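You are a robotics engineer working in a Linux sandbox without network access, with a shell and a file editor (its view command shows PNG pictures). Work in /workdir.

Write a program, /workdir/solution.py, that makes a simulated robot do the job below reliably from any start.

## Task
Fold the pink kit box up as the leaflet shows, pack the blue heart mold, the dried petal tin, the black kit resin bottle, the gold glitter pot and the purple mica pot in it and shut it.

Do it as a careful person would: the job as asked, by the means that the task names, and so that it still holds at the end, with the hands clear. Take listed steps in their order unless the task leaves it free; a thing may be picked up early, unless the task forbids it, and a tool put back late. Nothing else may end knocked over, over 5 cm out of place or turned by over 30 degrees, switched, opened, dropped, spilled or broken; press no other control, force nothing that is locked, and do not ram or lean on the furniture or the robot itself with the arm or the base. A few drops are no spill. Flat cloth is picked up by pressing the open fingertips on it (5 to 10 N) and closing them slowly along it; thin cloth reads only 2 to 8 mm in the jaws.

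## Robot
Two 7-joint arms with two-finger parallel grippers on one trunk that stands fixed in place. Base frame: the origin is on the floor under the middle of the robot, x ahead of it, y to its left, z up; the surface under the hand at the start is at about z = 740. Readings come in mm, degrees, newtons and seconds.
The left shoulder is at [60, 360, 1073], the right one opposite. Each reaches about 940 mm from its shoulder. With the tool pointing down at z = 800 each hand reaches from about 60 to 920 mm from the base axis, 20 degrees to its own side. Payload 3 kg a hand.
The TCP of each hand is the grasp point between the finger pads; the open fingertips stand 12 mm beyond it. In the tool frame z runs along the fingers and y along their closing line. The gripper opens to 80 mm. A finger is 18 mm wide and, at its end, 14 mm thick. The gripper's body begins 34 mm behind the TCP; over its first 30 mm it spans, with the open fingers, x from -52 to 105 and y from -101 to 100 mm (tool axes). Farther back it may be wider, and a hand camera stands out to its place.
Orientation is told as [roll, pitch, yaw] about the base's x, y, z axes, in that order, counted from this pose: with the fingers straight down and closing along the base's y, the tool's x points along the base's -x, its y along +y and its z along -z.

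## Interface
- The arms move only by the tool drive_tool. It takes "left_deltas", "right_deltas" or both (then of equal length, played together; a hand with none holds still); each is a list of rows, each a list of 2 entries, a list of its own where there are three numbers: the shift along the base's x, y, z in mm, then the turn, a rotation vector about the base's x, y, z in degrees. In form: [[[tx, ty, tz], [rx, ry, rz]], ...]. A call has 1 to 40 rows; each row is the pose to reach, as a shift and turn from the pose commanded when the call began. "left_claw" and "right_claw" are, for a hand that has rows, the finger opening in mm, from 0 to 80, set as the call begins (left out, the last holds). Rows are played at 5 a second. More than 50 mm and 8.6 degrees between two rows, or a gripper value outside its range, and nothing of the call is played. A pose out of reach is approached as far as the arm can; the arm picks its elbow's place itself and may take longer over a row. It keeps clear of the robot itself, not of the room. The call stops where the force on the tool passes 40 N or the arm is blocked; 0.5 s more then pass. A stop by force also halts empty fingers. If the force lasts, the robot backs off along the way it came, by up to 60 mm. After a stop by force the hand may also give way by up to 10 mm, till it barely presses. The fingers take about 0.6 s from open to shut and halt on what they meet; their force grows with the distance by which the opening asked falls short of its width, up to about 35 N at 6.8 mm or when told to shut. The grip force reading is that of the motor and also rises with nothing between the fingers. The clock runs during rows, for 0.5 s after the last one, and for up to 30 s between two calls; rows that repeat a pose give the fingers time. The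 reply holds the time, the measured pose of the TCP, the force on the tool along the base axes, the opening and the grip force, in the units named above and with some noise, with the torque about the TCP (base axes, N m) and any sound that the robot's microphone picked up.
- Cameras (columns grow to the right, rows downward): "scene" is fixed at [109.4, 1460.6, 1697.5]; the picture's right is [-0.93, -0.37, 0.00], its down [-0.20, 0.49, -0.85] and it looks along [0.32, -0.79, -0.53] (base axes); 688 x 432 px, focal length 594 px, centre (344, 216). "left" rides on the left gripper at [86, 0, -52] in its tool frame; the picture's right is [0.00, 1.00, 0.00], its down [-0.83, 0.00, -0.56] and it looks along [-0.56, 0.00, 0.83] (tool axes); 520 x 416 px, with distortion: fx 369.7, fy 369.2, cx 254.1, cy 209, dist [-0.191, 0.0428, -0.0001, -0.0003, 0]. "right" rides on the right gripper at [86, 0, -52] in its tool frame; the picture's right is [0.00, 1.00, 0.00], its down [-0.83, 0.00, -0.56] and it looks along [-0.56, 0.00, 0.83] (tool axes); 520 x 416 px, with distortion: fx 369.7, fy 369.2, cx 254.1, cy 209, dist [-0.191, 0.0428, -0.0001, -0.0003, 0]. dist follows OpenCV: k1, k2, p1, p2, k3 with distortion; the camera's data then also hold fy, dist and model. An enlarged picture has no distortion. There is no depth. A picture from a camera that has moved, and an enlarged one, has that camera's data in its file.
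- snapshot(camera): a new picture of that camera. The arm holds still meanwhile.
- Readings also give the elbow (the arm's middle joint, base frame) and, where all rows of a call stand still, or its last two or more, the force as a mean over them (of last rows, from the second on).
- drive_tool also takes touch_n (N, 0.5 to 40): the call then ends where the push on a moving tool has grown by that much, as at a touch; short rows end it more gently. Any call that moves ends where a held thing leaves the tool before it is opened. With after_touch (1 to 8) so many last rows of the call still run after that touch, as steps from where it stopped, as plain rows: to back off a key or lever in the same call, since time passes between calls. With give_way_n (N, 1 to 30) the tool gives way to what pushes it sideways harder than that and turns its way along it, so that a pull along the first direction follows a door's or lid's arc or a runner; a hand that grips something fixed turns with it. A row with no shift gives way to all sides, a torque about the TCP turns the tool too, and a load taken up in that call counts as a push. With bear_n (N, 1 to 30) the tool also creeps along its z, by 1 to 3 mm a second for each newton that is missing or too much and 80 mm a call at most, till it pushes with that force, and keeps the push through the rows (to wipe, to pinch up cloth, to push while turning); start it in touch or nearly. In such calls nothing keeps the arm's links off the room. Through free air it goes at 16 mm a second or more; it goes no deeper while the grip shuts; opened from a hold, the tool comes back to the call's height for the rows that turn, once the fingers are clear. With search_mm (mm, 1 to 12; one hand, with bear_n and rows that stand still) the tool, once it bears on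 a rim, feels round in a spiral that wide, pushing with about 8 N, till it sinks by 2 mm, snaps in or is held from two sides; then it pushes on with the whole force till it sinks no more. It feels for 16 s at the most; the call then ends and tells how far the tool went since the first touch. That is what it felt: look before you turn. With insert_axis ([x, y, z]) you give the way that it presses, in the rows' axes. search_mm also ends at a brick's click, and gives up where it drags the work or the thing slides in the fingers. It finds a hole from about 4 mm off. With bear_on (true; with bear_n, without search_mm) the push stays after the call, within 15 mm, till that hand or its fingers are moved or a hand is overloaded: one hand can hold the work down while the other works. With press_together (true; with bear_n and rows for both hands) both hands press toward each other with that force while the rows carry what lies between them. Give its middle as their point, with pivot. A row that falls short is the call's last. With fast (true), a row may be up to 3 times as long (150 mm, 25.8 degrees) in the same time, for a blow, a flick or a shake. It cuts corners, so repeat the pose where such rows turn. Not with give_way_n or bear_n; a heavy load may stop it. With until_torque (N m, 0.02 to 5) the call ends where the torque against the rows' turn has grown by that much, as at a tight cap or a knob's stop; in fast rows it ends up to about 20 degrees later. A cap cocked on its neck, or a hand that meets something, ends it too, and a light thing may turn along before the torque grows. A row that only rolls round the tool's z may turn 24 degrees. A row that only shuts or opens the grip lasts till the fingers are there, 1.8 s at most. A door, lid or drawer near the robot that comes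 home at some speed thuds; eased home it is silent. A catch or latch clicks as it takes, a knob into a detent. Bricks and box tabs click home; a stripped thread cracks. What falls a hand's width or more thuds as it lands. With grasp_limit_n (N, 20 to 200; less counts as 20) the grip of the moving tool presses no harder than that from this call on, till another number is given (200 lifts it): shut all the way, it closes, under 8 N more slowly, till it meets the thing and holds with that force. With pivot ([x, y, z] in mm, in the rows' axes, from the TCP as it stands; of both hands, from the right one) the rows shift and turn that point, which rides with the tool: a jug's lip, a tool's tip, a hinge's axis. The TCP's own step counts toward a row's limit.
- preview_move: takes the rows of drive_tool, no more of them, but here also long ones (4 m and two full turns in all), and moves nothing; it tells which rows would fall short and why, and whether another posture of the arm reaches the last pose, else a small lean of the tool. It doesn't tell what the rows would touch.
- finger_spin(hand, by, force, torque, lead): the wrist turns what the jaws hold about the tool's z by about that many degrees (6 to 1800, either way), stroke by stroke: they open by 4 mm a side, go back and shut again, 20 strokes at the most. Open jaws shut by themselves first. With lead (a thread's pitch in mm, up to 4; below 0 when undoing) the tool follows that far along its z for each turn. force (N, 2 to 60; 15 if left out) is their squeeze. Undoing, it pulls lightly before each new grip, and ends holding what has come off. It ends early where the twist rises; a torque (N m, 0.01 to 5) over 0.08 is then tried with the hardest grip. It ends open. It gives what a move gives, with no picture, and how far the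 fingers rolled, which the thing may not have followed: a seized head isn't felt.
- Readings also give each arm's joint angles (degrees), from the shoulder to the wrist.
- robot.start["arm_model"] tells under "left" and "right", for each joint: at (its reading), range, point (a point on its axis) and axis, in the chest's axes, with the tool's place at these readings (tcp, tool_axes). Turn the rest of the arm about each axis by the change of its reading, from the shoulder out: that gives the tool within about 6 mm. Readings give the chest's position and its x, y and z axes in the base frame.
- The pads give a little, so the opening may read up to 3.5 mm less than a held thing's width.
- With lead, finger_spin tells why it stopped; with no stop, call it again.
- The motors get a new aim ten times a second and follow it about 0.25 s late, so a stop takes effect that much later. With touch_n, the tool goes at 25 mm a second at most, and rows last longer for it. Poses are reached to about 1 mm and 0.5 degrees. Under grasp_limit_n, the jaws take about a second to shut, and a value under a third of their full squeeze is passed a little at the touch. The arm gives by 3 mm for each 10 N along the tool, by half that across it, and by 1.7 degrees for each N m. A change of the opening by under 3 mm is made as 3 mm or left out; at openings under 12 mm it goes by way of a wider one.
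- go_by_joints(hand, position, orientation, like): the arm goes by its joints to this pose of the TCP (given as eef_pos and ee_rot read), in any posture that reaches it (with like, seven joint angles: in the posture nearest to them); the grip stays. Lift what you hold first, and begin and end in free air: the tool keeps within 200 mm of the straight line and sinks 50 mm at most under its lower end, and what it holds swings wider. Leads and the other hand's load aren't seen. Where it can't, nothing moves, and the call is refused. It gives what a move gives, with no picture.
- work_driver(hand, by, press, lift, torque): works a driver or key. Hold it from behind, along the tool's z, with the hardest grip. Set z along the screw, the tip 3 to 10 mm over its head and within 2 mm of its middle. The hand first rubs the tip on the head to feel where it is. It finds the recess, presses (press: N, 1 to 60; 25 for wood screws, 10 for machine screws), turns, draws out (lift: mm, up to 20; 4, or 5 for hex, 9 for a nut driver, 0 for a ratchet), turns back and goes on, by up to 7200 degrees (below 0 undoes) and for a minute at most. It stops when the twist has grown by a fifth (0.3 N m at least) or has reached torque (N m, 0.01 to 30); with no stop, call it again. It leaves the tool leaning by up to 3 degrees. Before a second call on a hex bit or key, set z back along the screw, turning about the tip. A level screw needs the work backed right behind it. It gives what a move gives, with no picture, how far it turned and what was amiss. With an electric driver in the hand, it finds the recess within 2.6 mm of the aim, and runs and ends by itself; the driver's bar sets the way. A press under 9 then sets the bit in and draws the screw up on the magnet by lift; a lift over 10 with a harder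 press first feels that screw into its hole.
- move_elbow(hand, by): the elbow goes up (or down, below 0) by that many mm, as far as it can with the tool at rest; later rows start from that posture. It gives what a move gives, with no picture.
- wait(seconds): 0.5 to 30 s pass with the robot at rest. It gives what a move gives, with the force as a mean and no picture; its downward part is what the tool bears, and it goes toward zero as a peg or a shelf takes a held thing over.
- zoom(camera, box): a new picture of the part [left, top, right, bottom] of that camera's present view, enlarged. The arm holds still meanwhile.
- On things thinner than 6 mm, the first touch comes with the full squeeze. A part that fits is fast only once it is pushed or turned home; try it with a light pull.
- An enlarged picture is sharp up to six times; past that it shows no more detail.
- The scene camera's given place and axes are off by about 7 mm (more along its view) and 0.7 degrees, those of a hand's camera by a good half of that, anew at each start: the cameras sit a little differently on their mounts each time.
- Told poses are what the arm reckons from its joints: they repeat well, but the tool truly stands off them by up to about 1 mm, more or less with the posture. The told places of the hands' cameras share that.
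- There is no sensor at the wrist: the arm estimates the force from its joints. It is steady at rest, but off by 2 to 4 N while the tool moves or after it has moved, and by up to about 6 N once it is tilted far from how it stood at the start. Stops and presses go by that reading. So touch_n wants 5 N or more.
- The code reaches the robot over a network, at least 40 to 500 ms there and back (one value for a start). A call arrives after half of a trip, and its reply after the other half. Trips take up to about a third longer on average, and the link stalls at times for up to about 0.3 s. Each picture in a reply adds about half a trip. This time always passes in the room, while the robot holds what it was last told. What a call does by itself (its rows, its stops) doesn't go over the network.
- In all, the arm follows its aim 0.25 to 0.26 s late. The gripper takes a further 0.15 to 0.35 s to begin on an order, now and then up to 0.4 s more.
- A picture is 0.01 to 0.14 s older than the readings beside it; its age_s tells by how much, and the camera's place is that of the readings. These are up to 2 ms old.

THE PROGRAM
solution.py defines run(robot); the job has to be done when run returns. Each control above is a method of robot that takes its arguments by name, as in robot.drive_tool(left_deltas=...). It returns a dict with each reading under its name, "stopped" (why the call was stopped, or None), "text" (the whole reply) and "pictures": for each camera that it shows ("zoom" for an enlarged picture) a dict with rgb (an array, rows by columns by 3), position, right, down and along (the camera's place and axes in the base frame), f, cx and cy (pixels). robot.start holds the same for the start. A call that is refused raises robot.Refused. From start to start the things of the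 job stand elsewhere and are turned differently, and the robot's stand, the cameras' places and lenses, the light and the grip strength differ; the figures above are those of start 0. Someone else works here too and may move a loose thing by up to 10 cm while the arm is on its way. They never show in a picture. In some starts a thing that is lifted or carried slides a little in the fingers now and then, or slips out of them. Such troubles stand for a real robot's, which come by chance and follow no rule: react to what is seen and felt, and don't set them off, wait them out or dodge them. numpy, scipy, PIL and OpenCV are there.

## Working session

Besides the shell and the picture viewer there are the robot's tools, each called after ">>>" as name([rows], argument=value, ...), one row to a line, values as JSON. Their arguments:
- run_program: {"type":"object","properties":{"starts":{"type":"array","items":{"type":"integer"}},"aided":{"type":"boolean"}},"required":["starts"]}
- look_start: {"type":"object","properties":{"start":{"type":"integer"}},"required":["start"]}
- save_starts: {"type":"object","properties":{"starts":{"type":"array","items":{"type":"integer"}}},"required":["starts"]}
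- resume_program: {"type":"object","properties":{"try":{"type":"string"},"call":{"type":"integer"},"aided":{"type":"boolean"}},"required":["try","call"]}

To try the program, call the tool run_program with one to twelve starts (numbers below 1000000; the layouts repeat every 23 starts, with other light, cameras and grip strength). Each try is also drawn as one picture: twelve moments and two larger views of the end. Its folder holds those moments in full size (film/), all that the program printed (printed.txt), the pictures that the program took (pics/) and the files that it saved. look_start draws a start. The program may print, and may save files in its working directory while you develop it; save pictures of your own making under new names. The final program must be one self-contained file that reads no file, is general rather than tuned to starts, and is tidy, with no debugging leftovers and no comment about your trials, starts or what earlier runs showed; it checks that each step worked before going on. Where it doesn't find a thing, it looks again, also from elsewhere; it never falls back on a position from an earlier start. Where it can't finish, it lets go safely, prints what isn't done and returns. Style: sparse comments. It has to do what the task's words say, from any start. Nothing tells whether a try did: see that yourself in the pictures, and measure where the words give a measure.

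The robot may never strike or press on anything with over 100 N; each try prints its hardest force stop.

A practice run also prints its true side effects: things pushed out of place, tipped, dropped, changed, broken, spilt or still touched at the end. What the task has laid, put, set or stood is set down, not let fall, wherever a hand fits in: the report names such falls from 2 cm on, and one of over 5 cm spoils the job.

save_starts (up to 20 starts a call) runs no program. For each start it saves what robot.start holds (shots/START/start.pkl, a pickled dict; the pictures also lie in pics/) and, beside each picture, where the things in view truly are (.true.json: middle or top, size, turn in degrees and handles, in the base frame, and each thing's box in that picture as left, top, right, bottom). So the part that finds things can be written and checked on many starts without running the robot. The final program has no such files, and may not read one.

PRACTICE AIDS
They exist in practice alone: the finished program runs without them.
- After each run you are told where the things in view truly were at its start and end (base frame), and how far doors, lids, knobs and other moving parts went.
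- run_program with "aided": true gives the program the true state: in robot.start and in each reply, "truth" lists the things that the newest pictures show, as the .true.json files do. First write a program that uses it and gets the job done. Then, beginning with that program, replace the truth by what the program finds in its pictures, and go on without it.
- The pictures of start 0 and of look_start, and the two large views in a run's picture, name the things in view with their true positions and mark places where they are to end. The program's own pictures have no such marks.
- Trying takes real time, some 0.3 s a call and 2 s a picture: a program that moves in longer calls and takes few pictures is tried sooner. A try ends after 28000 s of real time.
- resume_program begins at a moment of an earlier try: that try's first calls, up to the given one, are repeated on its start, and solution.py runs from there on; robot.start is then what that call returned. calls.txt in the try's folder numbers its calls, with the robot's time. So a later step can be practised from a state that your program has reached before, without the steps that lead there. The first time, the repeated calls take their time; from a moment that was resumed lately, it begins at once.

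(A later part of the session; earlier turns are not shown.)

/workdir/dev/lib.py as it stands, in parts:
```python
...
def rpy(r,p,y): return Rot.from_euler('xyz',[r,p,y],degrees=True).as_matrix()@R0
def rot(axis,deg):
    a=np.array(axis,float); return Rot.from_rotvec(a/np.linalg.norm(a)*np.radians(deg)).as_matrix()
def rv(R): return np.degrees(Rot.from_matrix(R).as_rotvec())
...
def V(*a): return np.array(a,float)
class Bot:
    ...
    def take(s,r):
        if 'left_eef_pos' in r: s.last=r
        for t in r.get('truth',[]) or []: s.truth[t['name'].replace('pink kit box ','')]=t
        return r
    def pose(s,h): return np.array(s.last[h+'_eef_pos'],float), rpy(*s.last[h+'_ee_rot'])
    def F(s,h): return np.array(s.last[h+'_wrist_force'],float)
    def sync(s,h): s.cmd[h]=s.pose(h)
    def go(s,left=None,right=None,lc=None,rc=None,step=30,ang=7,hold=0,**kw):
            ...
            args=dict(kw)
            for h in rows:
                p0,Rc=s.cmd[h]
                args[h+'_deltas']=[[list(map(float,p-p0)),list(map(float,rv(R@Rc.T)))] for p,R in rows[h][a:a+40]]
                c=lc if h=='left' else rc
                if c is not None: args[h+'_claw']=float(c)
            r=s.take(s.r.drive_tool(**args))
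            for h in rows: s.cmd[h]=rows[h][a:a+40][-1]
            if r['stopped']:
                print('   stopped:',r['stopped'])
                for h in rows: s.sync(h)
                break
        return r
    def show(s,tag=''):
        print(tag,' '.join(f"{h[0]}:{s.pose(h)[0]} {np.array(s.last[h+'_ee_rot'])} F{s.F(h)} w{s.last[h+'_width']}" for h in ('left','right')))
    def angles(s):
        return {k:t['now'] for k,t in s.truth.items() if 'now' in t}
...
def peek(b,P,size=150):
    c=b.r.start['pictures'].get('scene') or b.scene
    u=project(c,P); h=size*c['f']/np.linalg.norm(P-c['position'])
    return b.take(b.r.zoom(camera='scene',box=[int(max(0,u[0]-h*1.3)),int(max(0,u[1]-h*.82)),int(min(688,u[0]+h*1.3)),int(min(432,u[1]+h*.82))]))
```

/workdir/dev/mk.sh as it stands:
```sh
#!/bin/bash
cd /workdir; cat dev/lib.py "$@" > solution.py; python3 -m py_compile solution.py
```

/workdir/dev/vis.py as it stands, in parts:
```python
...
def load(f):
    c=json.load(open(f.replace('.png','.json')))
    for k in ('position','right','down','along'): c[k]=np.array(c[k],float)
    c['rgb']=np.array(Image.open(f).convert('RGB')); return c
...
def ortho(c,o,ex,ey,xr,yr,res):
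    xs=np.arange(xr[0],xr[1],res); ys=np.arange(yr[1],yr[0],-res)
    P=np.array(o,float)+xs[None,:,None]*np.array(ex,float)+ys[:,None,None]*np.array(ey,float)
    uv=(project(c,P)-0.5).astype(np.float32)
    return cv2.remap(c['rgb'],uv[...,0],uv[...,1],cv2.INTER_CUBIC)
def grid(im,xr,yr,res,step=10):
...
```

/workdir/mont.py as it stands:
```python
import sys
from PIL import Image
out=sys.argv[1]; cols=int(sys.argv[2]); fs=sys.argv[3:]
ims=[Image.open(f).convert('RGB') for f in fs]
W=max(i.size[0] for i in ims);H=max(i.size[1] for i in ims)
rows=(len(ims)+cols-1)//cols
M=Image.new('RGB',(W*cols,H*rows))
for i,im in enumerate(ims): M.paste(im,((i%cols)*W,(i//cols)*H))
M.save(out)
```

>>> run_program(starts=[0])

```text
start 0: the program ran to its end; ended at 11 s after 9 calls; force stops 0; side effects: none; picture: runs/004_start0/film.png
truly, at the start (base frame, mm): pink kit box middle [615.0, 173.0, 741.0], turned 0.0 degrees; blue heart mold middle [748.0, -193.0, 757.0], turned -93.0 degrees; pink kit box inside top [614.0, 175.0, 743.0], turned 0.0 degrees; dried petal tin middle [618.0, -197.0, 757.0], turned -85.0 degrees; black kit resin bottle middle [740.0, -108.0, 758.0], turned -84.0 degrees; gold glitter pot middle [650.0, -111.0, 759.0], turned -78.0 degrees; purple mica pot middle [566.0, -120.0, 759.0], turned -96.0 degrees; kit goods board middle [657.0, -153.0, 744.0], turned -88.0 degrees; pink kit box back wall middle [614.0, 286.0, 741.0], turned to -0.0 degrees (shut 90.0, open 0.0); pink kit box right back ear middle [732.0, 286.0, 741.0], turned to 0.0 degrees (shut 90.0, open 0.0); pink kit box right side middle [733.0, 173.0, 741.0], turned to 0.0 degrees (shut 90.0, open 0.0); pink kit box lid middle [614.0, 394.0, 741.0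], turned to 0.0 degrees (shut 90.0, open 0.0); pink kit box left back ear middle [496.0, 285.0, 741.0], turned to 0.0 degrees (shut 90.0, open 0.0); pink kit box left side middle [496.0, 173.0, 741.0], turned to -0.0 degrees (shut 90.0, open 0.0); pink kit box right lid wing middle [721.0, 398.0, 741.0], turned to 0.0 degrees (shut 90.0, open 0.0); pink kit box inner wall middle [615.0, 0.0, 741.0], turned to -0.0 degrees (shut 90.0, open 0.0)
truly, at the end (base frame, mm): pink kit box middle [615.0, 173.0, 741.0], turned 0.0 degrees; blue heart mold middle [748.0, -193.0, 757.0], turned -93.0 degrees; pink kit box inside top [614.0, 175.0, 743.0], turned 0.0 degrees; dried petal tin middle [618.0, -197.0, 757.0], turned -85.0 degrees; black kit resin bottle middle [740.0, -108.0, 758.0], turned -84.0 degrees; gold glitter pot middle [650.0, -111.0, 759.0], turned -78.0 degrees; purple mica pot middle [566.0, -120.0, 759.0], turned -96.0 degrees; pink kit box lid flap middle [613.0, 498.0, 741.0], turned to 0.0 degrees (shut 90.0, open 0.0); pink kit box left lid wing middle [506.0, 397.0, 741.0], turned to 0.0 degrees (shut 90.0, open 0.0); pink kit box lid middle [614.0, 394.0, 741.0], turned to 0.0 degrees (shut 90.0, open 0.0); kit goods board middle [657.0, -153.0, 744.0], turned -88.0 degrees; pink kit box right lid wing middle [721.0, 398.0, 741.0], turned to 0.0 degrees (shut 90.0, open 0.0); pink kit box back wall middle [614.0, 286.0, 741.0], turned to -0.0 degrees (shut 90.0, open 0.0); pink kit box left back ear middle [496.0, 285.0, 741.0], turned to 0.0 degrees (shut 90.0, open 0.0); pink kit box right back ear middle [732.0, 286.0, 741.0], turned to 0.0 degrees (shut 90.0, open 0.0); pink kit box inner wall middle [615.0, 0.0, 741.0], turned to -0.0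 degrees (shut 90.0, open 0.0)
truly, parts that move: pink kit box back wall turns from 90 (shut) to 0 (open) degrees: -0 at the start, -0 to -0 on the way, -0 at the end; pink kit box right back ear turns from 90 (shut) to 0 (open) degrees: 0 at the start, 0 to 0 on the way, 0 at the end; pink kit box right side turns from 90 (shut) to 0 (open) degrees: 0 at the start, 0 to 0 on the way, 0 at the end; pink kit box lid turns from 90 (shut) to 0 (open) degrees: 0 at the start, 0 to 0 on the way, 0 at the end; pink kit box left back ear turns from 90 (shut) to 0 (open) degrees: 0 at the start, 0 to 0 on the way, 0 at the end; pink kit box left side turns from 90 (shut) to 0 (open) degrees: -0 at the start, -0 to -0 on the way, -0 at the end; pink kit box right lid wing turns from 90 (shut) to 0 (open) degrees: 0 at the start, 0 to 0 on the way, 0 at the end; pink kit box inner wall turns from 90 (shut) to 0 (open) degrees: -0 at the start, -0 to -0 on the way, -0 at the end
 l:[ 560.2  480.2 1020.1] [31.9  0.  24.6] F[ 0.7 -3.2 -1.3] w0.0 r:[ 591.1 -275.5 1007.9] [0. 0. 0.] F[0.3 1.  0. ] w79.9
(array([ 560.2,  480.2, 1020.1]), array([[-0.9, -0.4, -0.2],
       [-0.4,  0.8,  0.5],
       [-0. ,  0.5, -0.8]]))
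 l:[ 560.1  479.8 1020. ] [  0.  -31.9 114.6] F[ 0.9 -0.8 -0.1] w0.0 r:[ 591.1 -275.4 1007.9] [0. 0. 0.] F[ 0.1  0.9 -1.2] w79.9
(array([ 560.1,  479.8, 1020. ]), array([[ 0.4, -0.9, -0.2],
       [-0.8, -0.4,  0.5],
       [-0.5,  0. , -0.8]]))
 l:[ 560.1  479.8 1020.1] [  0.  -31.9 114.6] F[ 1.  -0.9  0. ] w59.7 r:[ 591.1 -275.4 1007.9] [0. 0. 0.] F[ 0.2  1.1 -1.2] w79.9
(array([ 560.1,  479.8, 1020.1]), array([[ 0.4, -0.9, -0.2],
       [-0.8, -0.4,  0.5],
       [-0.5,  0. , -0.8]]))
```

```bash
cd /workdir; ls runs/004_start0/pics/*zoom.png; cat > t3.py <<'E'
import sys,glob; sys.path.insert(0,'dev')
from vis import *
from lib import rpy
fs=sorted(glob.glob('runs/004_start0/pics/*zoom.png'))
P=np.array([560.1,480,1020.])
Ra=rpy(31.9,0,24.6); Rc=rpy(0,-31.9,114.6)
top=[];bot=[]
for i,(R,ax) in enumerate(((Ra,0),(Rc,1),(Rc,1))):
    xr=(-60,60);yr=(-25,60)
    top.append(grid(ortho(load(fs[2*i]),P,R[:,ax],-R[:,2],xr,yr,0.2),xr,yr,0.2))
    xr=(-150,150);yr=(-25,230)
    bot.append(grid(ortho(load(fs[2*i+1]),P,R[:,ax],-R[:,2],xr,yr,0.5),xr,yr,0.5))
Image.fromarray(np.vstack([np.hstack(top),np.hstack(bot)])).save('pics/a.png')
E
python3 t3.py
```

```text
runs/004_start0/pics/002_zoom.png
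runs/004_start0/pics/003_zoom.png
runs/004_start0/pics/006_zoom.png
runs/004_start0/pics/007_zoom.png
runs/004_start0/pics/009_zoom.png
runs/004_start0/pics/010_zoom.png
```

View /workdir/pics/a.png

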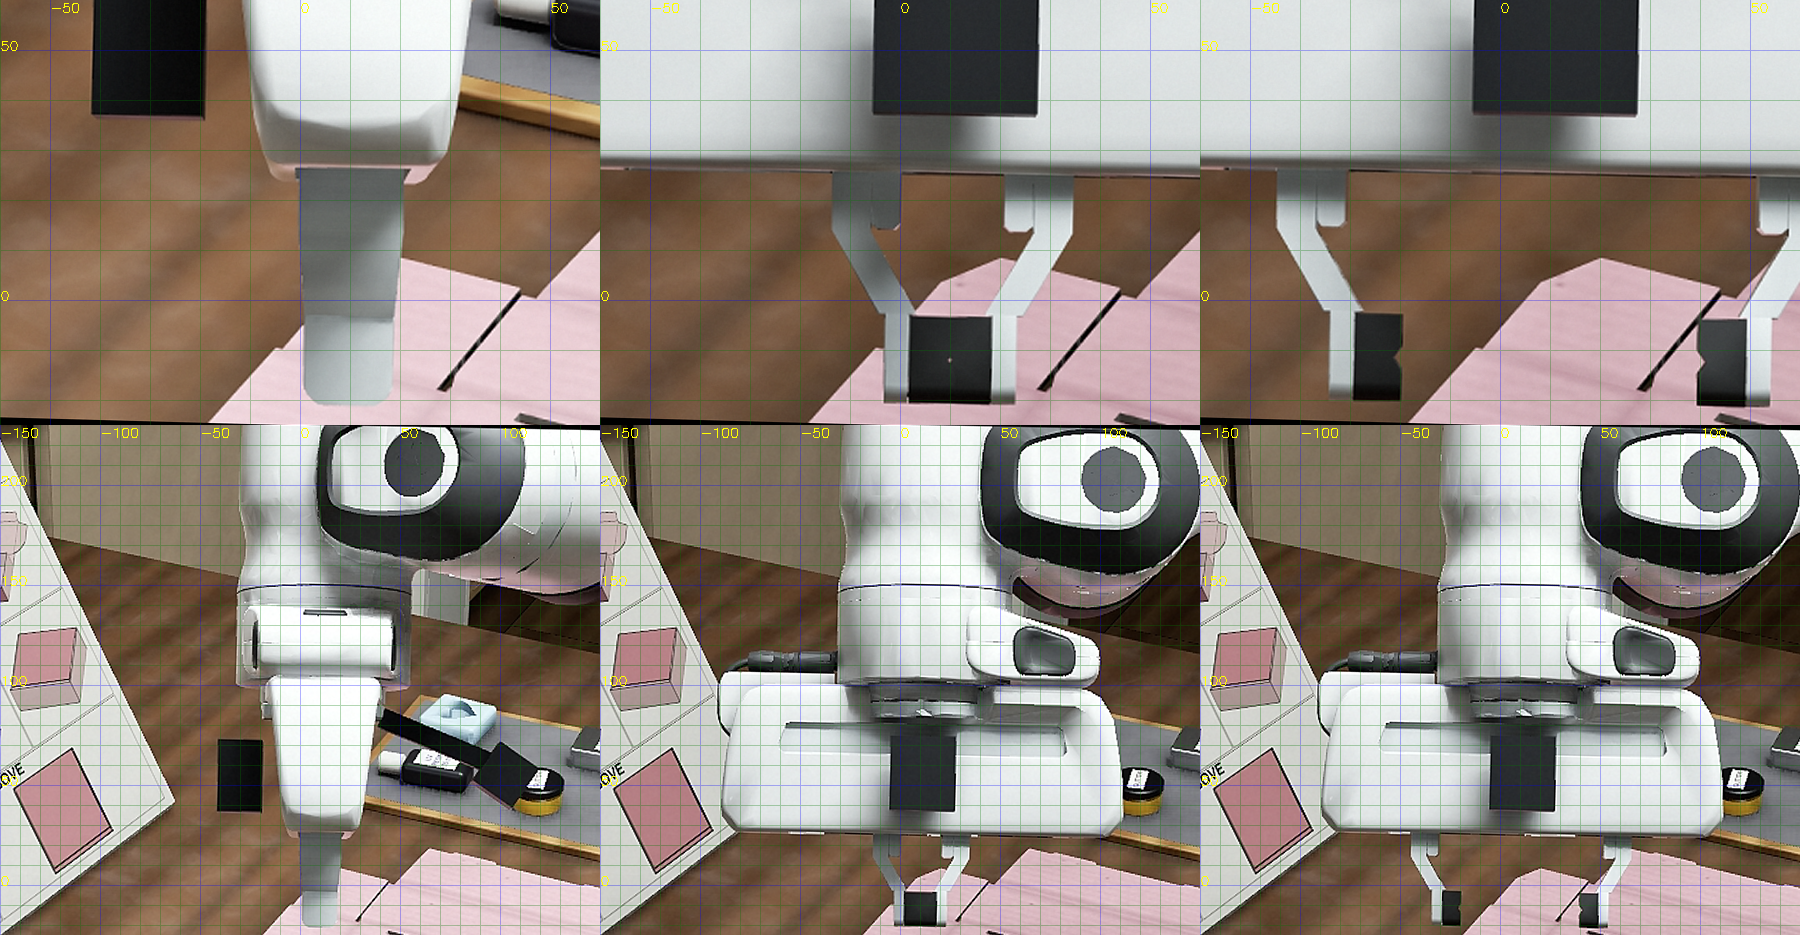

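```bash
cd /workdir; cat > dev/e1.py <<'E'
def tip(P,R): return (P-12*R[:,2],R)
def run(robot):
    b=Bot(robot)
    c=V(614.6,173,740)
    Rh=rpy(0,0,20)
    Rw=rpy(0,15,0)
    b.go(left=tip(c+V(165,50,30),Rw),right=tip(c+V(-40,-50,25),Rh),lc=0,rc=40,hold=2); b.show()
    r=b.go(right=tip(c+V(-40,-50,-10),Rh),step=3,touch_n=6); b.show('touch')
    p,R=b.pose('right')
    b.go(right=(p-V(0,0,2),Rh),hold=3); b.show('hold')
    r=b.go(left=tip(c+V(165,50,-10),Rw),step=3,touch_n=5); b.show('touch')
    p,R=b.pose('left')
    for dz in (0,0.5,1,1.5,2):
        b.go(left=(p+V(0,0,dz),Rw),hold=3); b.show(f'dz{dz}')
    z=p[2]+1
    b.go(left=(V(p[0],p[1],z),Rw),hold=2)
    b.go(left=(V(p[0]-30,p[1],z),Rw),step=2,touch_n=5); b.show('edge')
    print(b.truth['pink kit box'])
    p,R=b.pose('left')
    peek(b,c+V(143,50,0),70)
    o=p-V(52,0,0)
    for a in (3,6,10,15,20,30,40,50):
        b.go(left=(o+51.5*V(np.cos(np.radians(a)),0,np.sin(np.radians(a))),Rw),step=3,hold=2); b.show(f'a{a}'); print(b.angles().get('right side'),b.truth['pink kit box']['centre'])
    peek(b,c+V(143,50,0),70)
    print(b.angles())
E
dev/mk.sh dev/e1.py
```

```text
(no output)
```

>>> run_program(starts=[0], aided=true)

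```text
start 0: the program ran to its end; ended at 34 s after 21 calls; force stops 0; side effects: kit box is still touched; picture: runs/005_start0/film.png
truly, at the start (base frame, mm): pink kit box middle [615.0, 173.0, 741.0], turned 0.0 degrees; blue heart mold middle [748.0, -193.0, 757.0], turned -93.0 degrees; pink kit box inside top [614.0, 175.0, 743.0], turned 0.0 degrees; dried petal tin middle [618.0, -197.0, 757.0], turned -85.0 degrees; black kit resin bottle middle [740.0, -108.0, 758.0], turned -84.0 degrees; gold glitter pot middle [650.0, -111.0, 759.0], turned -78.0 degrees; purple mica pot middle [566.0, -120.0, 759.0], turned -96.0 degrees; kit goods board middle [657.0, -153.0, 744.0], turned -88.0 degrees; pink kit box back wall middle [614.0, 286.0, 741.0], turned to -0.0 degrees (shut 90.0, open 0.0); pink kit box right back ear middle [732.0, 286.0, 741.0], turned to 0.0 degrees (shut 90.0, open 0.0); pink kit box right side middle [733.0, 173.0, 741.0], turned to 0.0 degrees (shut 90.0, open 0.0); pink kit box lid middle [614.0, 394.0, 741.0], turned to 0.0 degrees (shut 90.0, open 0.0); pink kit box left back ear middle [496.0, 285.0, 741.0], turned to 0.0 degrees (shut 90.0, open 0.0); pink kit box left side middle [496.0, 173.0, 741.0], turned to -0.0 degrees (shut 90.0, open 0.0); pink kit box right lid wing middle [721.0, 398.0, 741.0], turned to 0.0 degrees (shut 90.0, open 0.0); pink kit box inner wall middle [615.0, 0.0, 741.0], turned to -0.0 degrees (shut 90.0, open 0.0)
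truly, at the end (base frame, mm): pink kit box middle [611.0, 173.0, 742.0], turned 0.0 degrees; blue heart mold middle [748.0, -193.0, 757.0], turned -93.0 degrees; pink kit box inside top [611.0, 175.0, 743.0], turned 0.0 degrees; dried petal tin middle [618.0, -197.0, 757.0], turned -85.0 degrees; black kit resin bottle middle [740.0, -108.0, 758.0], turned -84.0 degrees; purple mica pot middle [566.0, -120.0, 759.0], turned -96.0 degrees; pink kit box right side middle [729.0, 174.0, 742.0], turned to 0.0 degrees (shut 90.0, open 0.0); pink kit box front wall middle [612.0, 60.0, 742.0], turned to 0.0 degrees (shut 90.0, open 0.0); pink kit box right back ear middle [729.0, 286.0, 742.0], turned to 0.1 degrees (shut 90.0, open 0.0); pink kit box left side middle [493.0, 173.0, 742.0], turned to 0.0 degrees (shut 90.0, open 0.0); pink kit box wall top middle [612.0, 30.0, 742.0], turned to -0.0 degrees (shut 90.0, open 0.0); pink kit box left front ear middle [494.0, 60.0, 742.0], turned to 0.0 degrees (shut 90.0, open 0.0); pink kit box inner wall middle [612.0, 1.0, 742.0], turned to -0.0 degrees (shut 90.0, open 0.0); pink kit box back wall middle [611.0, 286.0, 742.0], turned to -0.0 degrees (shut 90.0, open 0.0); pink kit box right front ear middle [730.0, 61.0, 742.0], turned to 0.0 degrees (shut 90.0, open 0.0); pink kit box left back ear middle [493.0, 285.0, 742.0], turned to 0.0 degrees (shut 90.0, open 0.0)
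truly, parts that move: pink kit box back wall turns from 90 (shut) to 0 (open) degrees: -0 at the start, -0 to -0 on the way, -0 at the end; pink kit box right back ear turns from 90 (shut) to 0 (open) degrees: 0 at the start, 0 to 0.1 on the way, 0.1 at the end; pink kit box right side turns from 90 (shut) to 0 (open) degrees: 0 at the start, 0 to 0 on the way, 0 at the end; pink kit box lid turns from 90 (shut) to 0 (open) degrees: 0 at the start, 0 to 0 on the way, 0 at the end; pink kit box left back ear turns from 90 (shut) to 0 (open) degrees: 0 at the start, 0 to 0 on the way, 0 at the end; pink kit box left side turns from 90 (shut) to 0 (open) degrees: -0 at the start, -0 to -0 on the way, 0 at the end; pink kit box right lid wing turns from 90 (shut) to 0 (open) degrees: 0 at the start, 0 to 0 on the way, 0 at the end; pink kit box inner wall turns from 90 (shut) to 0 (open) degrees: -0 at the start, -0 to -0 on the way, -0 at the end
 123.3 755.7] [ 0.1 -0.1 20. ] F[-0.7  0.4 -0.1] w39.9
dz0.5 l:[782.  223.2 753.9] [-0.2 14.9 -0.1] F[-1.1 -2.2  1.9] w0.0 r:[574.1 123.3 755.7] [ 0.1 -0.1 20. ] F[-0.5  0.3 -0.2] w39.9
dz1 l:[782.1 223.3 755. ] [-0.2 14.9 -0.1] F[-0.9 -0.7  2. ] w0.0 r:[574.1 123.3 755.7] [ 0.1 -0.1 20. ] F[-0.7  0.4  0. ] w39.9
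dz1.5 l:[782.1 223.3 755. ] [-0.2 14.9 -0.1] F[-0.8 -0.9  1.9] w0.0 r:[574.1 123.3 755.7] [ 0.1 -0.1 20. ] F[-0.7  0.6 -0.1] w39.9
dz2 l:[782.  223.1 755.9] [-0.2 14.9 -0.1] F[-0.8 -1.3  1.6] w0.0 r:[574.1 123.3 755.7] [ 0.1 -0.1 20. ] F[-0.8  0.4 -0.1] w39.9
   stopped: stopped in row 15 (left hand): the force on the tool changed by as much as was asked; the commanded pose now lies on the row's line, as far along as the tool got
edge l:[753.9 222.8 755.5] [-0.2 14.9 -0.1] F[ 0.4 -1.8  2.2] w0.0 r:[574.1 123.3 755.7] [ 0.1 -0.1 20. ] F[-0.7  0.5  0.3] w39.9
{'name': 'pink kit box', 'centre': [611.0, 173.0, 742.0], 'size': [183.0, 173.0, 3.0], 'yaw': 0.0, 'tilt': 0, 'foot_top_z': [740.0, 743.0]}
a3 l:[754.3 222.9 757.7] [ 0.3 15.1  0. ] F[ 0.  -1.8  1.1] w0.0 r:[574.1 123.3 755.7] [ 0.1 -0.1 20. ] F[-0.9  0.3  0.3] w39.9
-0.0 [611.0, 173.0, 742.0]
a6 l:[754.2 222.8 760. ] [ 0.3 15.1  0. ] F[-0.3  0.4  0.8] w0.0 r:[574.1 123.2 755.7] [ 0.1 -0.1 20. ] F[-0.8  0.1  0.2] w39.9
-0.0 [611.0, 173.0, 742.0]
a10 l:[753.4 222.9 763.6] [ 0.3 15.1  0. ] F[ 0.9 -0.4  0.5] w0.0 r:[574.1 123.3 755.7] [ 0.1 -0.1 20. ] F[-0.7  0.1  0.4] w39.9
0.0 [611.0, 173.0, 741.0]
a15 l:[752.8 222.8 767.9] [ 0.3 15.1  0. ] F[ 0.7 -1.8  0.5] w0.0 r:[574.1 123.3 755.7] [ 0.1 -0.1 20. ] F[-0.7  0.3  0.4] w39.9
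0.0 [611.0, 173.0, 741.0]
a20 l:[750.7 222.4 771.9] [ 0.3 15.1  0. ] F[-0.3  0.3  0.4] w0.0 r:[574.1 123.2 755.7] [ 0.1 -0.1 20. ] F[-0.9  0.2  0.4] w39.9
0.0 [611.0, 173.0, 741.0]
a30 l:[746.9 222.3 780.9] [ 0.3 15.1  0. ] F[-0.4 -0.3  0.4] w0.0 r:[574.1 123.3 755.7] [ 0.1 -0.1 20. ] F[-0.5  0.1  0.4] w39.9
0.0 [611.0, 173.0, 741.0]
a40 l:[741.8 222.7 788.5] [ 0.3 15.1  0. ] F[-0.9 -0.6  2.1] w0.0 r:[574.1 123.3 755.7] [ 0.1 -0.1 20. ] F[-0.7  0.1  0.5] w39.9
0.0 [611.0, 173.0, 741.0]
a50 l:[736.  222.7 794.2] [ 0.3 15.1  0. ] F[ 1.1 -1.1  0.3] w0.0 r:[574.1 123.2 755.7] [ 0.1 -0.1 20. ] F[-0.7  0.3  0.2] w39.9
0.0 [611.0, 173.0, 742.0]
{'back wall': -0.0, 'right back ear': 0.1, 'right side': 0.0, 'lid': 0.0, 'left back ear': 0.0, 'left side': 0.0, 'right lid wing': 0.0, 'inner wall': -0.0, 'front wall': 0.0, 'left front ear': 0.0, 'wall top': -0.0, 'right front ear': 0.0}
```

```bash
cd /workdir; head -12 runs/005_start0/printed.txt; python3 mont.py pics/a.png 2 runs/005_start0/pics/*zoom.png
```

```text
 l:[782.6 222.9 781.4] [-0.2 14.9 -0.1] F[-1.5 -1.3  1.8] w0.0 r:[574.1 123.1 777.1] [ 0.  0. 20.] F[ 0.1 -0.6 -0.7] w39.9
   stopped: stopped in row 9 (right hand): the force on the tool changed by as much as was asked; the commanded pose now lies on the row's line, as far along as the tool got
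touch l:[782.6 222.8 781.6] [-0.2 14.9 -0.1] F[-1.6 -1.2  1.8] w0.0 r:[574.  123.5 755.7] [ 0.  0. 20.] F[-1.4  0.3  0.6] w39.9
hold l:[782.5 222.8 781.7] [-0.2 14.9 -0.1] F[-1.6 -1.   1.8] w0.0 r:[574.1 123.3 755.6] [ 0.  -0.1 20. ] F[-2.3  0.9  4. ] w39.9
   stopped: stopped in row 12 (left hand): the force on the tool changed by as much as was asked; the commanded pose now lies on the row's line, as far along as the tool got
touch l:[781.9 223.2 753.9] [-0.2 14.9 -0.1] F[-1.5 -1.7  2.6] w0.0 r:[574.  123.  755.7] [ 0.  0. 20.] F[-0.5  0.4 -0.2] w39.9
dz0 l:[782.  223.2 753.9] [-0.2 14.9 -0.1] F[-1.1 -1.9  1.9] w0.0 r:[574.1 123.3 755.7] [ 0.1 -0.1 20. ] F[-0.7  0.4 -0.1] w39.9
dz0.5 l:[782.  223.2 753.9] [-0.2 14.9 -0.1] F[-1.1 -2.2  1.9] w0.0 r:[574.1 123.3 755.7] [ 0.1 -0.1 20. ] F[-0.5  0.3 -0.2] w39.9
dz1 l:[782.1 223.3 755. ] [-0.2 14.9 -0.1] F[-0.9 -0.7  2. ] w0.0 r:[574.1 123.3 755.7] [ 0.1 -0.1 20. ] F[-0.7  0.4  0. ] w39.9
dz1.5 l:[782.1 223.3 755. ] [-0.2 14.9 -0.1] F[-0.8 -0.9  1.9] w0.0 r:[574.1 123.3 755.7] [ 0.1 -0.1 20. ] F[-0.7  0.6 -0.1] w39.9
dz2 l:[782.  223.1 755.9] [-0.2 14.9 -0.1] F[-0.8 -1.3  1.6] w0.0 r:[574.1 123.3 755.7] [ 0.1 -0.1 20. ] F[-0.8  0.4 -0.1] w39.9
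   stopped: stopped in row 15 (left hand): the force on the tool changed by as much as was asked; the commanded pose now lies on the row's line, as far along as the tool got
```

View /workdir/pics/a.png

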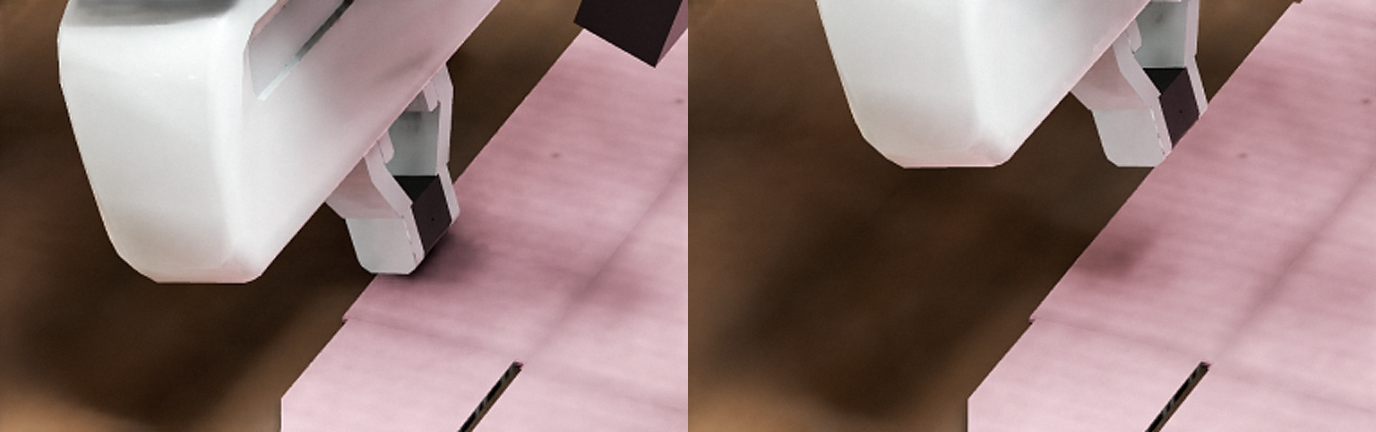

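```bash
cd /workdir; cat >> dev/lib.py <<'E'
def tip(P,R): return (P-12*R[:,2],R)
def cs(a): return np.cos(np.radians(a)),np.sin(np.radians(a))
def boxc(b): return V(*b.truth['pink kit box']['centre'])
E
sed -i "s/print('   stopped:',r\['stopped'\])/\n                if 'as much as was asked' not in r['stopped']: print('   stopped:',r['stopped'])/" dev/lib.py
cat > dev/e1.py <<'E'
def run(robot):
    b=Bot(robot)
    c=V(614.6,173,740)
    Rh=rpy(0,0,0)
    b.go(left=(V(700,330,950),rpy(0,0,0)),right=tip(c+V(0,-70,25),Rh),lc=0,rc=60,hold=2)
    r=b.go(right=tip(c+V(0,-70,-10),Rh),step=3,touch_n=6); b.show('touch')
    p,R=b.pose('right')
    b.go(right=[(p-V(0,0,2),Rh),(p-V(45,0,2),Rh)],step=8,hold=2); b.show('drag'); print(boxc(b))
    r=b.go(right=b.cmd['right'],hold=4,bear_n=15,bear_on=True); b.show('bear'); print(r['text'][-300:])
    for name,Rw,off in (('x30',rpy(0,30,0),20),('x0',rpy(0,0,0),20),('x15',rpy(0,15,0),20),('y18',rot(Y,18)@rpy(0,0,-90),25),('y0',rpy(0,0,-90),25)):
        c=boxc(b); c[2]=740
        b.go(left=[tip(c+V(143.5+off,65,80),Rw),tip(c+V(143.5+off,65,15),Rw)],hold=1)
        r=b.go(left=tip(c+V(143.5+off,65,-10),Rw),step=3,touch_n=5); b.show(name+' touch')
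        p,R=b.pose('left')
        z=p[2]-0.3
        b.go(left=[(V(p[0],p[1],z),Rw),(V(p[0]-20,p[1],z),Rw)],step=2,touch_n=7); b.show('edge')
        p,R=b.pose('left')
        o=p-V(52,0,0)
        for a in (0,8,20):
            b.go(left=(o+50.5*V(cs(a)[0],0,cs(a)[1]),Rw),step=2,hold=2); print(a,b.pose('left')[0],b.F('left'),b.F('right'),b.angles().get('right side'),boxc(b))
        peek(b,c+V(143,65,0),50)
        p,R=b.pose('left')
        b.go(left=[(p+V(10,0,0),Rw),(p+V(10,0,60),Rw)],hold=2); print('after',b.angles().get('right side'))
E
dev/mk.sh dev/e1.py
```

```text
(no output)
```

>>> run_program(starts=[0], aided=true)

```text
start 0: the program ran to its end; ended at 144 s after 46 calls; force stops 0; side effects: kit box is still touched; kit box front is still touched; picture: runs/006_start0/film.png
truly, at the start (base frame, mm): pink kit box middle [615.0, 173.0, 741.0], turned 0.0 degrees; blue heart mold middle [748.0, -193.0, 757.0], turned -93.0 degrees; pink kit box inside top [614.0, 175.0, 743.0], turned 0.0 degrees; dried petal tin middle [618.0, -197.0, 757.0], turned -85.0 degrees; black kit resin bottle middle [740.0, -108.0, 758.0], turned -84.0 degrees; gold glitter pot middle [650.0, -111.0, 759.0], turned -78.0 degrees; purple mica pot middle [566.0, -120.0, 759.0], turned -96.0 degrees; kit goods board middle [657.0, -153.0, 744.0], turned -88.0 degrees; pink kit box back wall middle [614.0, 286.0, 741.0], turned to -0.0 degrees (shut 90.0, open 0.0); pink kit box right back ear middle [732.0, 286.0, 741.0], turned to 0.0 degrees (shut 90.0, open 0.0); pink kit box right side middle [733.0, 173.0, 741.0], turned to 0.0 degrees (shut 90.0, open 0.0); pink kit box lid middle [614.0, 394.0, 741.0], turned to 0.0 degrees (shut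 90.0, open 0.0); pink kit box left back ear middle [496.0, 285.0, 741.0], turned to 0.0 degrees (shut 90.0, open 0.0); pink kit box left side middle [496.0, 173.0, 741.0], turned to -0.0 degrees (shut 90.0, open 0.0); pink kit box right lid wing middle [721.0, 398.0, 741.0], turned to 0.0 degrees (shut 90.0, open 0.0); pink kit box inner wall middle [615.0, 0.0, 741.0], turned to -0.0 degrees (shut 90.0, open 0.0)
truly, at the end (base frame, mm): pink kit box middle [599.0, 174.0, 741.0], turned -1.0 degrees; blue heart mold middle [748.0, -193.0, 757.0], turned -93.0 degrees; pink kit box inside top [599.0, 175.0, 743.0], turned -1.0 degrees; dried petal tin middle [618.0, -197.0, 757.0], turned -85.0 degrees; black kit resin bottle middle [740.0, -108.0, 758.0], turned -84.0 degrees; purple mica pot middle [566.0, -120.0, 759.0], turned -96.0 degrees; pink kit box front wall middle [596.0, 60.0, 741.0], turned to -0.0 degrees (shut 90.0, open 0.0); pink kit box wall top middle [596.0, 31.0, 741.0], turned to 0.1 degrees (shut 90.0, open 0.0); pink kit box left front ear middle [478.0, 64.0, 742.0], turned to 0.0 degrees (shut 90.0, open 0.0); pink kit box inner wall middle [595.0, 1.0, 742.0], turned to 0.0 degrees (shut 90.0, open 0.0); pink kit box left side middle [481.0, 176.0, 742.0], turned to 0.1 degrees (shut 90.0, open 0.0); pink kit box right front ear middle [714.0, 59.0, 742.0], turned to 0.0 degrees (shut 90.0, open 0.0); pink kit box right side middle [717.0, 171.0, 742.0], turned to 0.0 degrees (shut 90.0, open 0.0); pink kit box back wall middle [601.0, 287.0, 741.0], turned to 0.0 degrees (shut 90.0, open 0.0); pink kit box left back ear middle [483.0, 289.0, 742.0], turned to 0.0 degrees (shut 90.0, open 0.0); pink kit box right back ear middle [719.0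, 284.0, 742.0], turned to 0.0 degrees (shut 90.0, open 0.0)
truly, parts that move: pink kit box back wall turns from 90 (shut) to 0 (open) degrees: -0 at the start, -0 to -0 on the way, 0 at the end; pink kit box right back ear turns from 90 (shut) to 0 (open) degrees: 0 at the start, 0 to 0 on the way, 0 at the end; pink kit box right side turns from 90 (shut) to 0 (open) degrees: 0 at the start, 0 to 0.1 on the way, 0 at the end; pink kit box lid turns from 90 (shut) to 0 (open) degrees: 0 at the start, 0 to 0 on the way, 0 at the end; pink kit box left back ear turns from 90 (shut) to 0 (open) degrees: 0 at the start, 0 to 0.1 on the way, 0 at the end; pink kit box left side turns from 90 (shut) to 0 (open) degrees: -0 at the start, -0 to 0.1 on the way, 0.1 at the end; pink kit box right lid wing turns from 90 (shut) to 0 (open) degrees: 0 at the start, 0 to 0 on the way, 0 at the end; pink kit box inner wall turns from 90 (shut) to 0 (open) degrees: -0 at the start, -0 to -0 on the way, 0 at the end
6.   0.1] F[ 0.6 -0.6  0.5] w0.0 r:[570.5 102.9 755.4] [ 0.  -0.2  0. ] F[ 0.2 -2.7 15.5] w60.1
edge l:[728.5 263.  901.6] [-0.1 25.9  0.1] F[1.7 0.3 2.2] w0.0 r:[570.5 103.  755.4] [ 0.  -0.2  0. ] F[ 0.3 -1.9 15. ] w60.1
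0 [717.1 275.3 982.4] [ 0.9 -1.   0.4] [ 0.4 -2.  15.3] 0.0 [599. 173. 741.]
8 [716.7 275.  990. ] [-0.7 -1.1  1.6] [ 0.3 -2.  15.1] 0.0 [599. 173. 741.]
20 [ 714.5  275.3 1000.2] [0.  0.1 0. ] [ 0.1 -2.5 15.5] 0.0 [599. 173. 741.]
after 0.0
x0 touch l:[752.2 249.9 792.2] [-0.1 -3.9  0.2] F[-1.2  0.5  1.4] w0.0 r:[570.3 103.3 755.3] [ 0.  -0.2  0. ] F[ 0.5 -2.  14.6] w60.1
edge l:[721.3 262.3 842.8] [-0.1 -4.   0.2] F[-1.9 -2.1  1.1] w0.0 r:[570.4 103.4 755.3] [ 0.  -0.2  0. ] F[ 0.5 -2.1 14.9] w60.1
0 [709.3 274.6 893.6] [-1.  -0.8 -1.2] [ 0.4 -2.  15. ] 0.0 [599. 173. 741.]
8 [708.3 274.3 900.3] [-0.6 -1.8  0.6] [ 0.3 -2.  14.9] 0.0 [599. 173. 741.]
20 [705.6 274.7 909.8] [-0.9 -1.1  0.5] [ 0.5 -1.9 14.9] 0.0 [599. 173. 741.]
after 0.0
x15 touch l:[754.7 250.5 792.1] [ 0.1 11.3  0.2] F[-0.9 -0.8  1.3] w0.0 r:[570.4 103.5 755.3] [ 0.  -0.2  0. ] F[ 0.3 -1.9 15.2] w60.1
edge l:[724.2 262.5 842.1] [ 0.1 11.2  0.2] F[0.1 0.2 1.4] w0.0 r:[570.4 103.5 755.3] [ 0.  -0.2  0. ] F[ 0.5 -1.6 14.8] w60.1
0 [712.1 275.3 892.4] [ 0.7 -1.5  0.2] [ 0.5 -1.6 14.9] 0.0 [599. 173. 741.]
8 [711.3 275.  899.4] [ 0.7 -1.6  0. ] [ 0.5 -1.7 14.8] 0.0 [599. 173. 741.]
20 [708.9 274.7 909.3] [-1.5 -1.4  0.6] [ 0.5 -1.8 15. ] 0.0 [599. 174. 741.]
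after 0.0
y18 touch l:[759.8 251.5 791.5] [-18.1  -3.5 -88.7] F[-0.1 -0.7  1.8] w0.0 r:[570.4 103.6 755.3] [ 0.1 -0.2  0. ] F[ 0.4 -1.7 15.1] w60.1
edge l:[728.6 263.8 841.3] [-18.1  -3.5 -88.7] F[ 1.  -1.   0.2] w0.0 r:[570.4 103.6 755.3] [ 0.1 -0.2  0. ] F[-0.1 -1.6 15.3] w60.1
0 [716.  276.3 892. ] [-0.1  0.   0.2] [ 0.5 -1.4 14.6] 0.0 [599. 174. 741.]
8 [715.6 275.9 898.8] [ 0.6 -1.4  0.8] [ 0.6 -1.4 14.8] 0.0 [599. 174. 741.]
20 [713.  275.8 908.3] [ 0.2 -0.2  1. ] [ 0.5 -1.6 14.8] 0.0 [599. 174. 741.]
after 0.0
y0 touch l:[756.5 251.5 792.2] [ -0.1  -4.  -89.9] F[ 0.3 -1.5  2. ] w0.0 r:[570.4 103.7 755.3] [ 0.1 -0.2  0. ] F[ 0.4 -1.2 15.1] w60.1
edge l:[725.5 263.6 842.3] [  0.   -4.  -89.9] F[ 0.2 -0.9  0.5] w0.0 r:[570.4 103.7 755.3] [ 0.1 -0.2  0. ] F[ 1.3 -1.1 14.1] w60.1
0 [713.5 275.7 892.4] [ 0.3 -0.8 -1.1] [ 0.7 -1.1 14.6] 0.0 [599. 174. 741.]
8 [712.3 276.3 899.4] [-1.  -0.8  0.4] [ 0.8 -1.1 14.6] 0.0 [599. 174. 741.]
20 [709.7 275.8 909.6] [-0.1 -0.8 -0.2] [ 0.7 -1.  14.8] 0.0 [599. 174. 741.]
after 0.0
```

```bash
cd /workdir; d=$(ls -d runs/* | tail -1); head -30 $d/printed.txt; python3 mont.py pics/a.png 3 $d/pics/*zoom.png
```

```text
touch l:[700.  330.2 949.9] [0.  0.2 0. ] F[-1.5 -0.9  0.3] w0.0 r:[615.3 103.6 755.6] [0. 0. 0.] F[ 0.4 -0.1 -0.7] w60.1
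drag l:[700.  330.1 949.9] [0.  0.2 0. ] F[-1.  -0.3  0.3] w0.0 r:[570.3 102.5 755.5] [ 0.  -0.1  0. ] F[2.7 0.5 5.8] w60.1
[599. 173. 741.]
bear l:[699.7 330.  950.2] [0.  0.1 0. ] F[-1.4 -0.1  0.4] w0.0 r:[570.4 102.7 755.4] [ 0.  -0.1  0. ] F[-2.6 -4.3 16.3] w60.1
ht_gripper_force: 0.1
right_joint angles: [35.4, 50.9, 7.7, 90.7, -9.6, 39.0, 47.8]
right_elbow: [296.1, -179.0, 1208.9]
right joints allow a turn about the tool's z of: [100.0, -280.0]
chest position: [-0.4, -0.2, 1073.0]
chest axes: [[1.0, 0.0, 0.0004], [0.0, 1.0, 0.0002], [-0.0004, -0.0002, 1.0]]
x30 touch l:[758.3 250.3 821. ] [-0.1 26.   0.1] F[ 0.6 -0.6  0.5] w0.0 r:[570.5 102.9 755.4] [ 0.  -0.2  0. ] F[ 0.2 -2.7 15.5] w60.1
edge l:[728.5 263.  901.6] [-0.1 25.9  0.1] F[1.7 0.3 2.2] w0.0 r:[570.5 103.  755.4] [ 0.  -0.2  0. ] F[ 0.3 -1.9 15. ] w60.1
0 [717.1 275.3 982.4] [ 0.9 -1.   0.4] [ 0.4 -2.  15.3] 0.0 [599. 173. 741.]
8 [716.7 275.  990. ] [-0.7 -1.1  1.6] [ 0.3 -2.  15.1] 0.0 [599. 173. 741.]
20 [ 714.5  275.3 1000.2] [0.  0.1 0. ] [ 0.1 -2.5 15.5] 0.0 [599. 173. 741.]
after 0.0
x0 touch l:[752.2 249.9 792.2] [-0.1 -3.9  0.2] F[-1.2  0.5  1.4] w0.0 r:[570.3 103.3 755.3] [ 0.  -0.2  0. ] F[ 0.5 -2.  14.6] w60.1
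edge l:[721.3 262.3 842.8] [-0.1 -4.   0.2] F[-1.9 -2.1  1.1] w0.0 r:[570.4 103.4 755.3] [ 0.  -0.2  0. ] F[ 0.5 -2.1 14.9] w60.1
0 [709.3 274.6 893.6] [-1.  -0.8 -1.2] [ 0.4 -2.  15. ] 0.0 [599. 173. 741.]
8 [708.3 274.3 900.3] [-0.6 -1.8  0.6] [ 0.3 -2.  14.9] 0.0 [599. 173. 741.]
20 [705.6 274.7 909.8] [-0.9 -1.1  0.5] [ 0.5 -1.9 14.9] 0.0 [599. 173. 741.]
after 0.0
x15 touch l:[754.7 250.5 792.1] [ 0.1 11.3  0.2] F[-0.9 -0.8  1.3] w0.0 r:[570.4 103.5 755.3] [ 0.  -0.2  0. ] F[ 0.3 -1.9 15.2] w60.1
edge l:[724.2 262.5 842.1] [ 0.1 11.2  0.2] F[0.1 0.2 1.4] w0.0 r:[570.4 103.5 755.3] [ 0.  -0.2  0. ] F[ 0.5 -1.6 14.8] w60.1
0 [712.1 275.3 892.4] [ 0.7 -1.5  0.2] [ 0.5 -1.6 14.9] 0.0 [599. 173. 741.]
8 [711.3 275.  899.4] [ 0.7 -1.6  0. ] [ 0.5 -1.7 14.8] 0.0 [599. 173. 741.]
20 [708.9 274.7 909.3] [-1.5 -1.4  0.6] [ 0.5 -1.8 15. ] 0.0 [599. 174. 741.]
after 0.0
y18 touch l:[759.8 251.5 791.5] [-18.1  -3.5 -88.7] F[-0.1 -0.7  1.8] w0.0 r:[570.4 103.6 755.3] [ 0.1 -0.2  0. ] F[ 0.4 -1.7 15.1] w60.1
edge l:[728.6 263.8 841.3] [-18.1  -3.5 -88.7] F[ 1.  -1.   0.2] w0.0 r:[570.4 103.6 755.3] [ 0.1 -0.2  0. ] F[-0.1 -1.6 15.3] w60.1
```

View /workdir/pics/a.png

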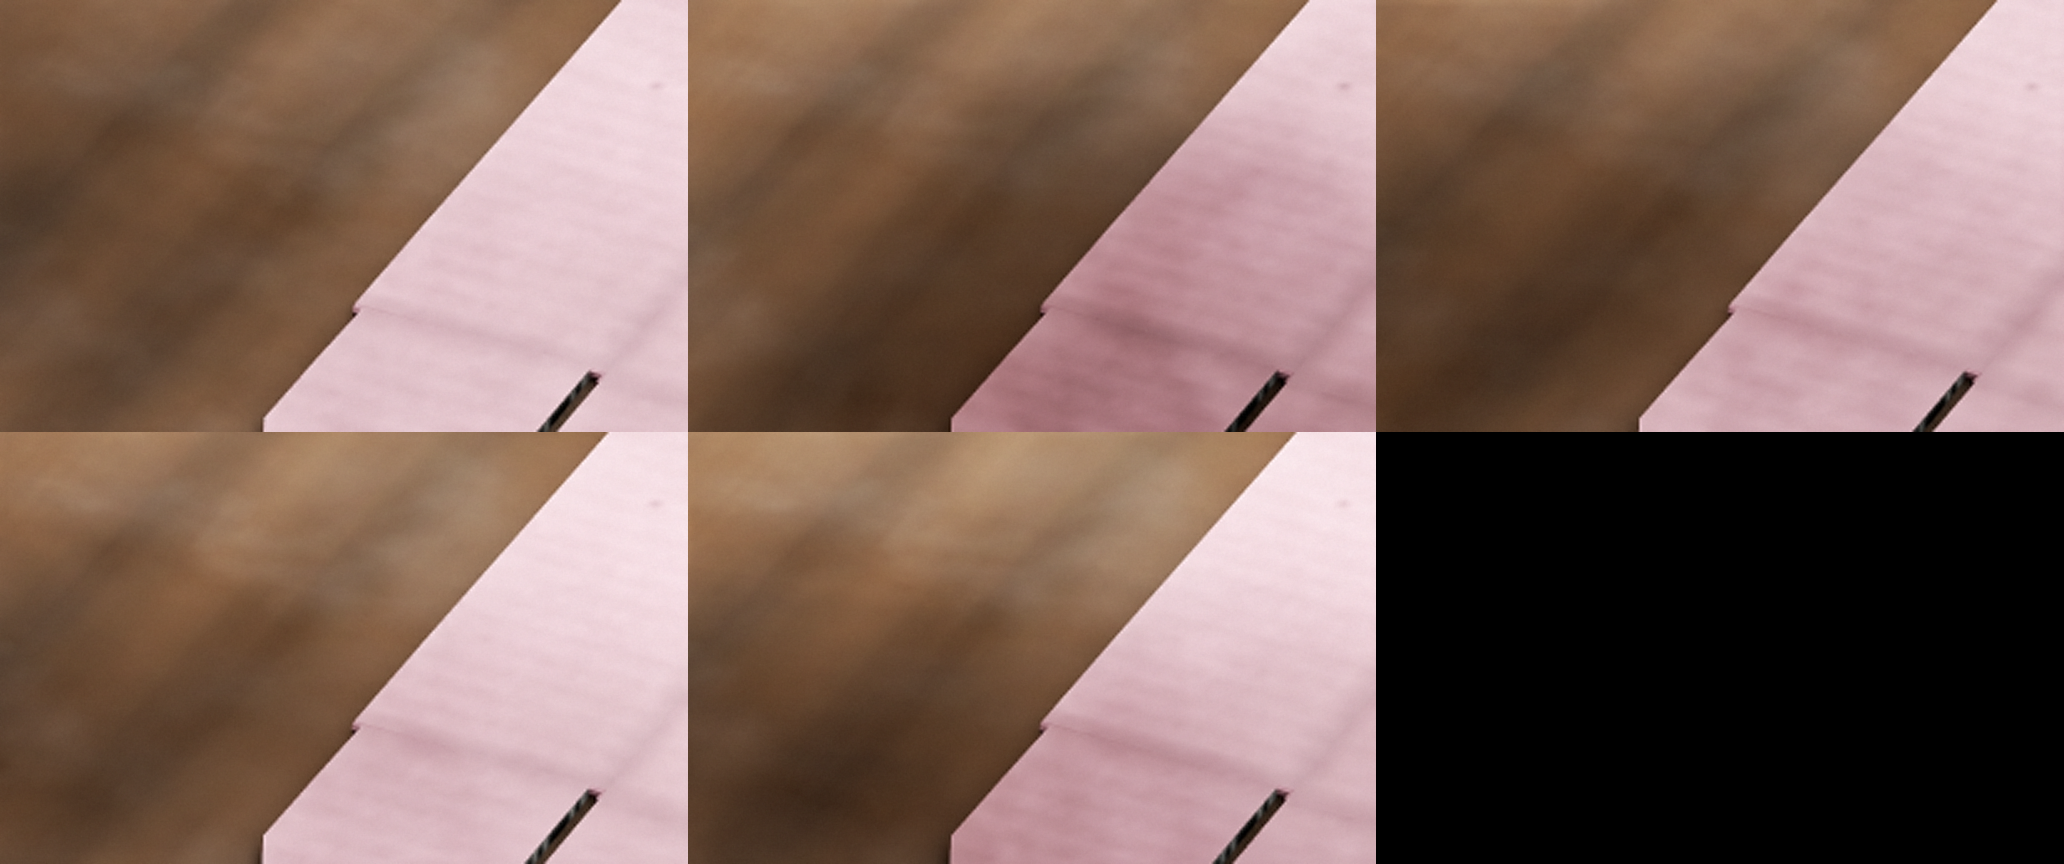

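```bash
cd /workdir; python3 - <<'E'
s=open('dev/lib.py').read()
a=s.index("            if r['stopped']:"); e=s.index("        return r\n    def show")
s=s[:a]+"""            extra=[l for l in r['text'].split('\\n') if not l.startswith(('time_s','left_','right_','chest','left joints allow','right joints allow')) and 'as much as was asked' not in l]
            if extra: print('   !!',' | '.join(extra))
            off=[h for h in rows if np.linalg.norm(s.pose(h)[0]-s.cmd[h][0])>10 and 'bear_n' not in kw]
            if r['stopped'] or off or 'bear_n' in kw:
                if off and not r['stopped']: print('   !! off',off,[s.pose(h)[0]-s.cmd[h][0] for h in off])
                for h in rows: s.sync(h)
                break
"""+s[e:]
s+='''
def preview(b,**poses):
    args={}
    for h,(p,R) in poses.items():
        p0,Rc=b.cmd[h]; args[h+'_deltas']=[[list(map(float,p-p0)),list(map(float,rv(R@Rc.T)))]]
    return b.r.preview_move(**args)['text']
'''
open('dev/lib.py','w').write(s)
E
cat > dev/e1.py <<'E'
def run(robot):
    b=Bot(robot)
    c=V(599,173,740)
    b.show()
    for name,Rw,off in (('x30',rpy(0,30,0),20),('x0',rpy(0,0,0),20),('x15',rpy(0,15,0),20),('y18',rot(Y,18)@rpy(0,0,-90),25)):
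        for dy in (65,120):
            print(name,dy,preview(b,left=tip(c+V(143.5+off,dy,15),Rw)))
    Rw=rpy(0,0,0)
    r=b.go(left=tip(c+V(143.5+20,65,15),Rw)); print(r['text'])
E
dev/mk.sh dev/e1.py
```

```text
(no output)
```

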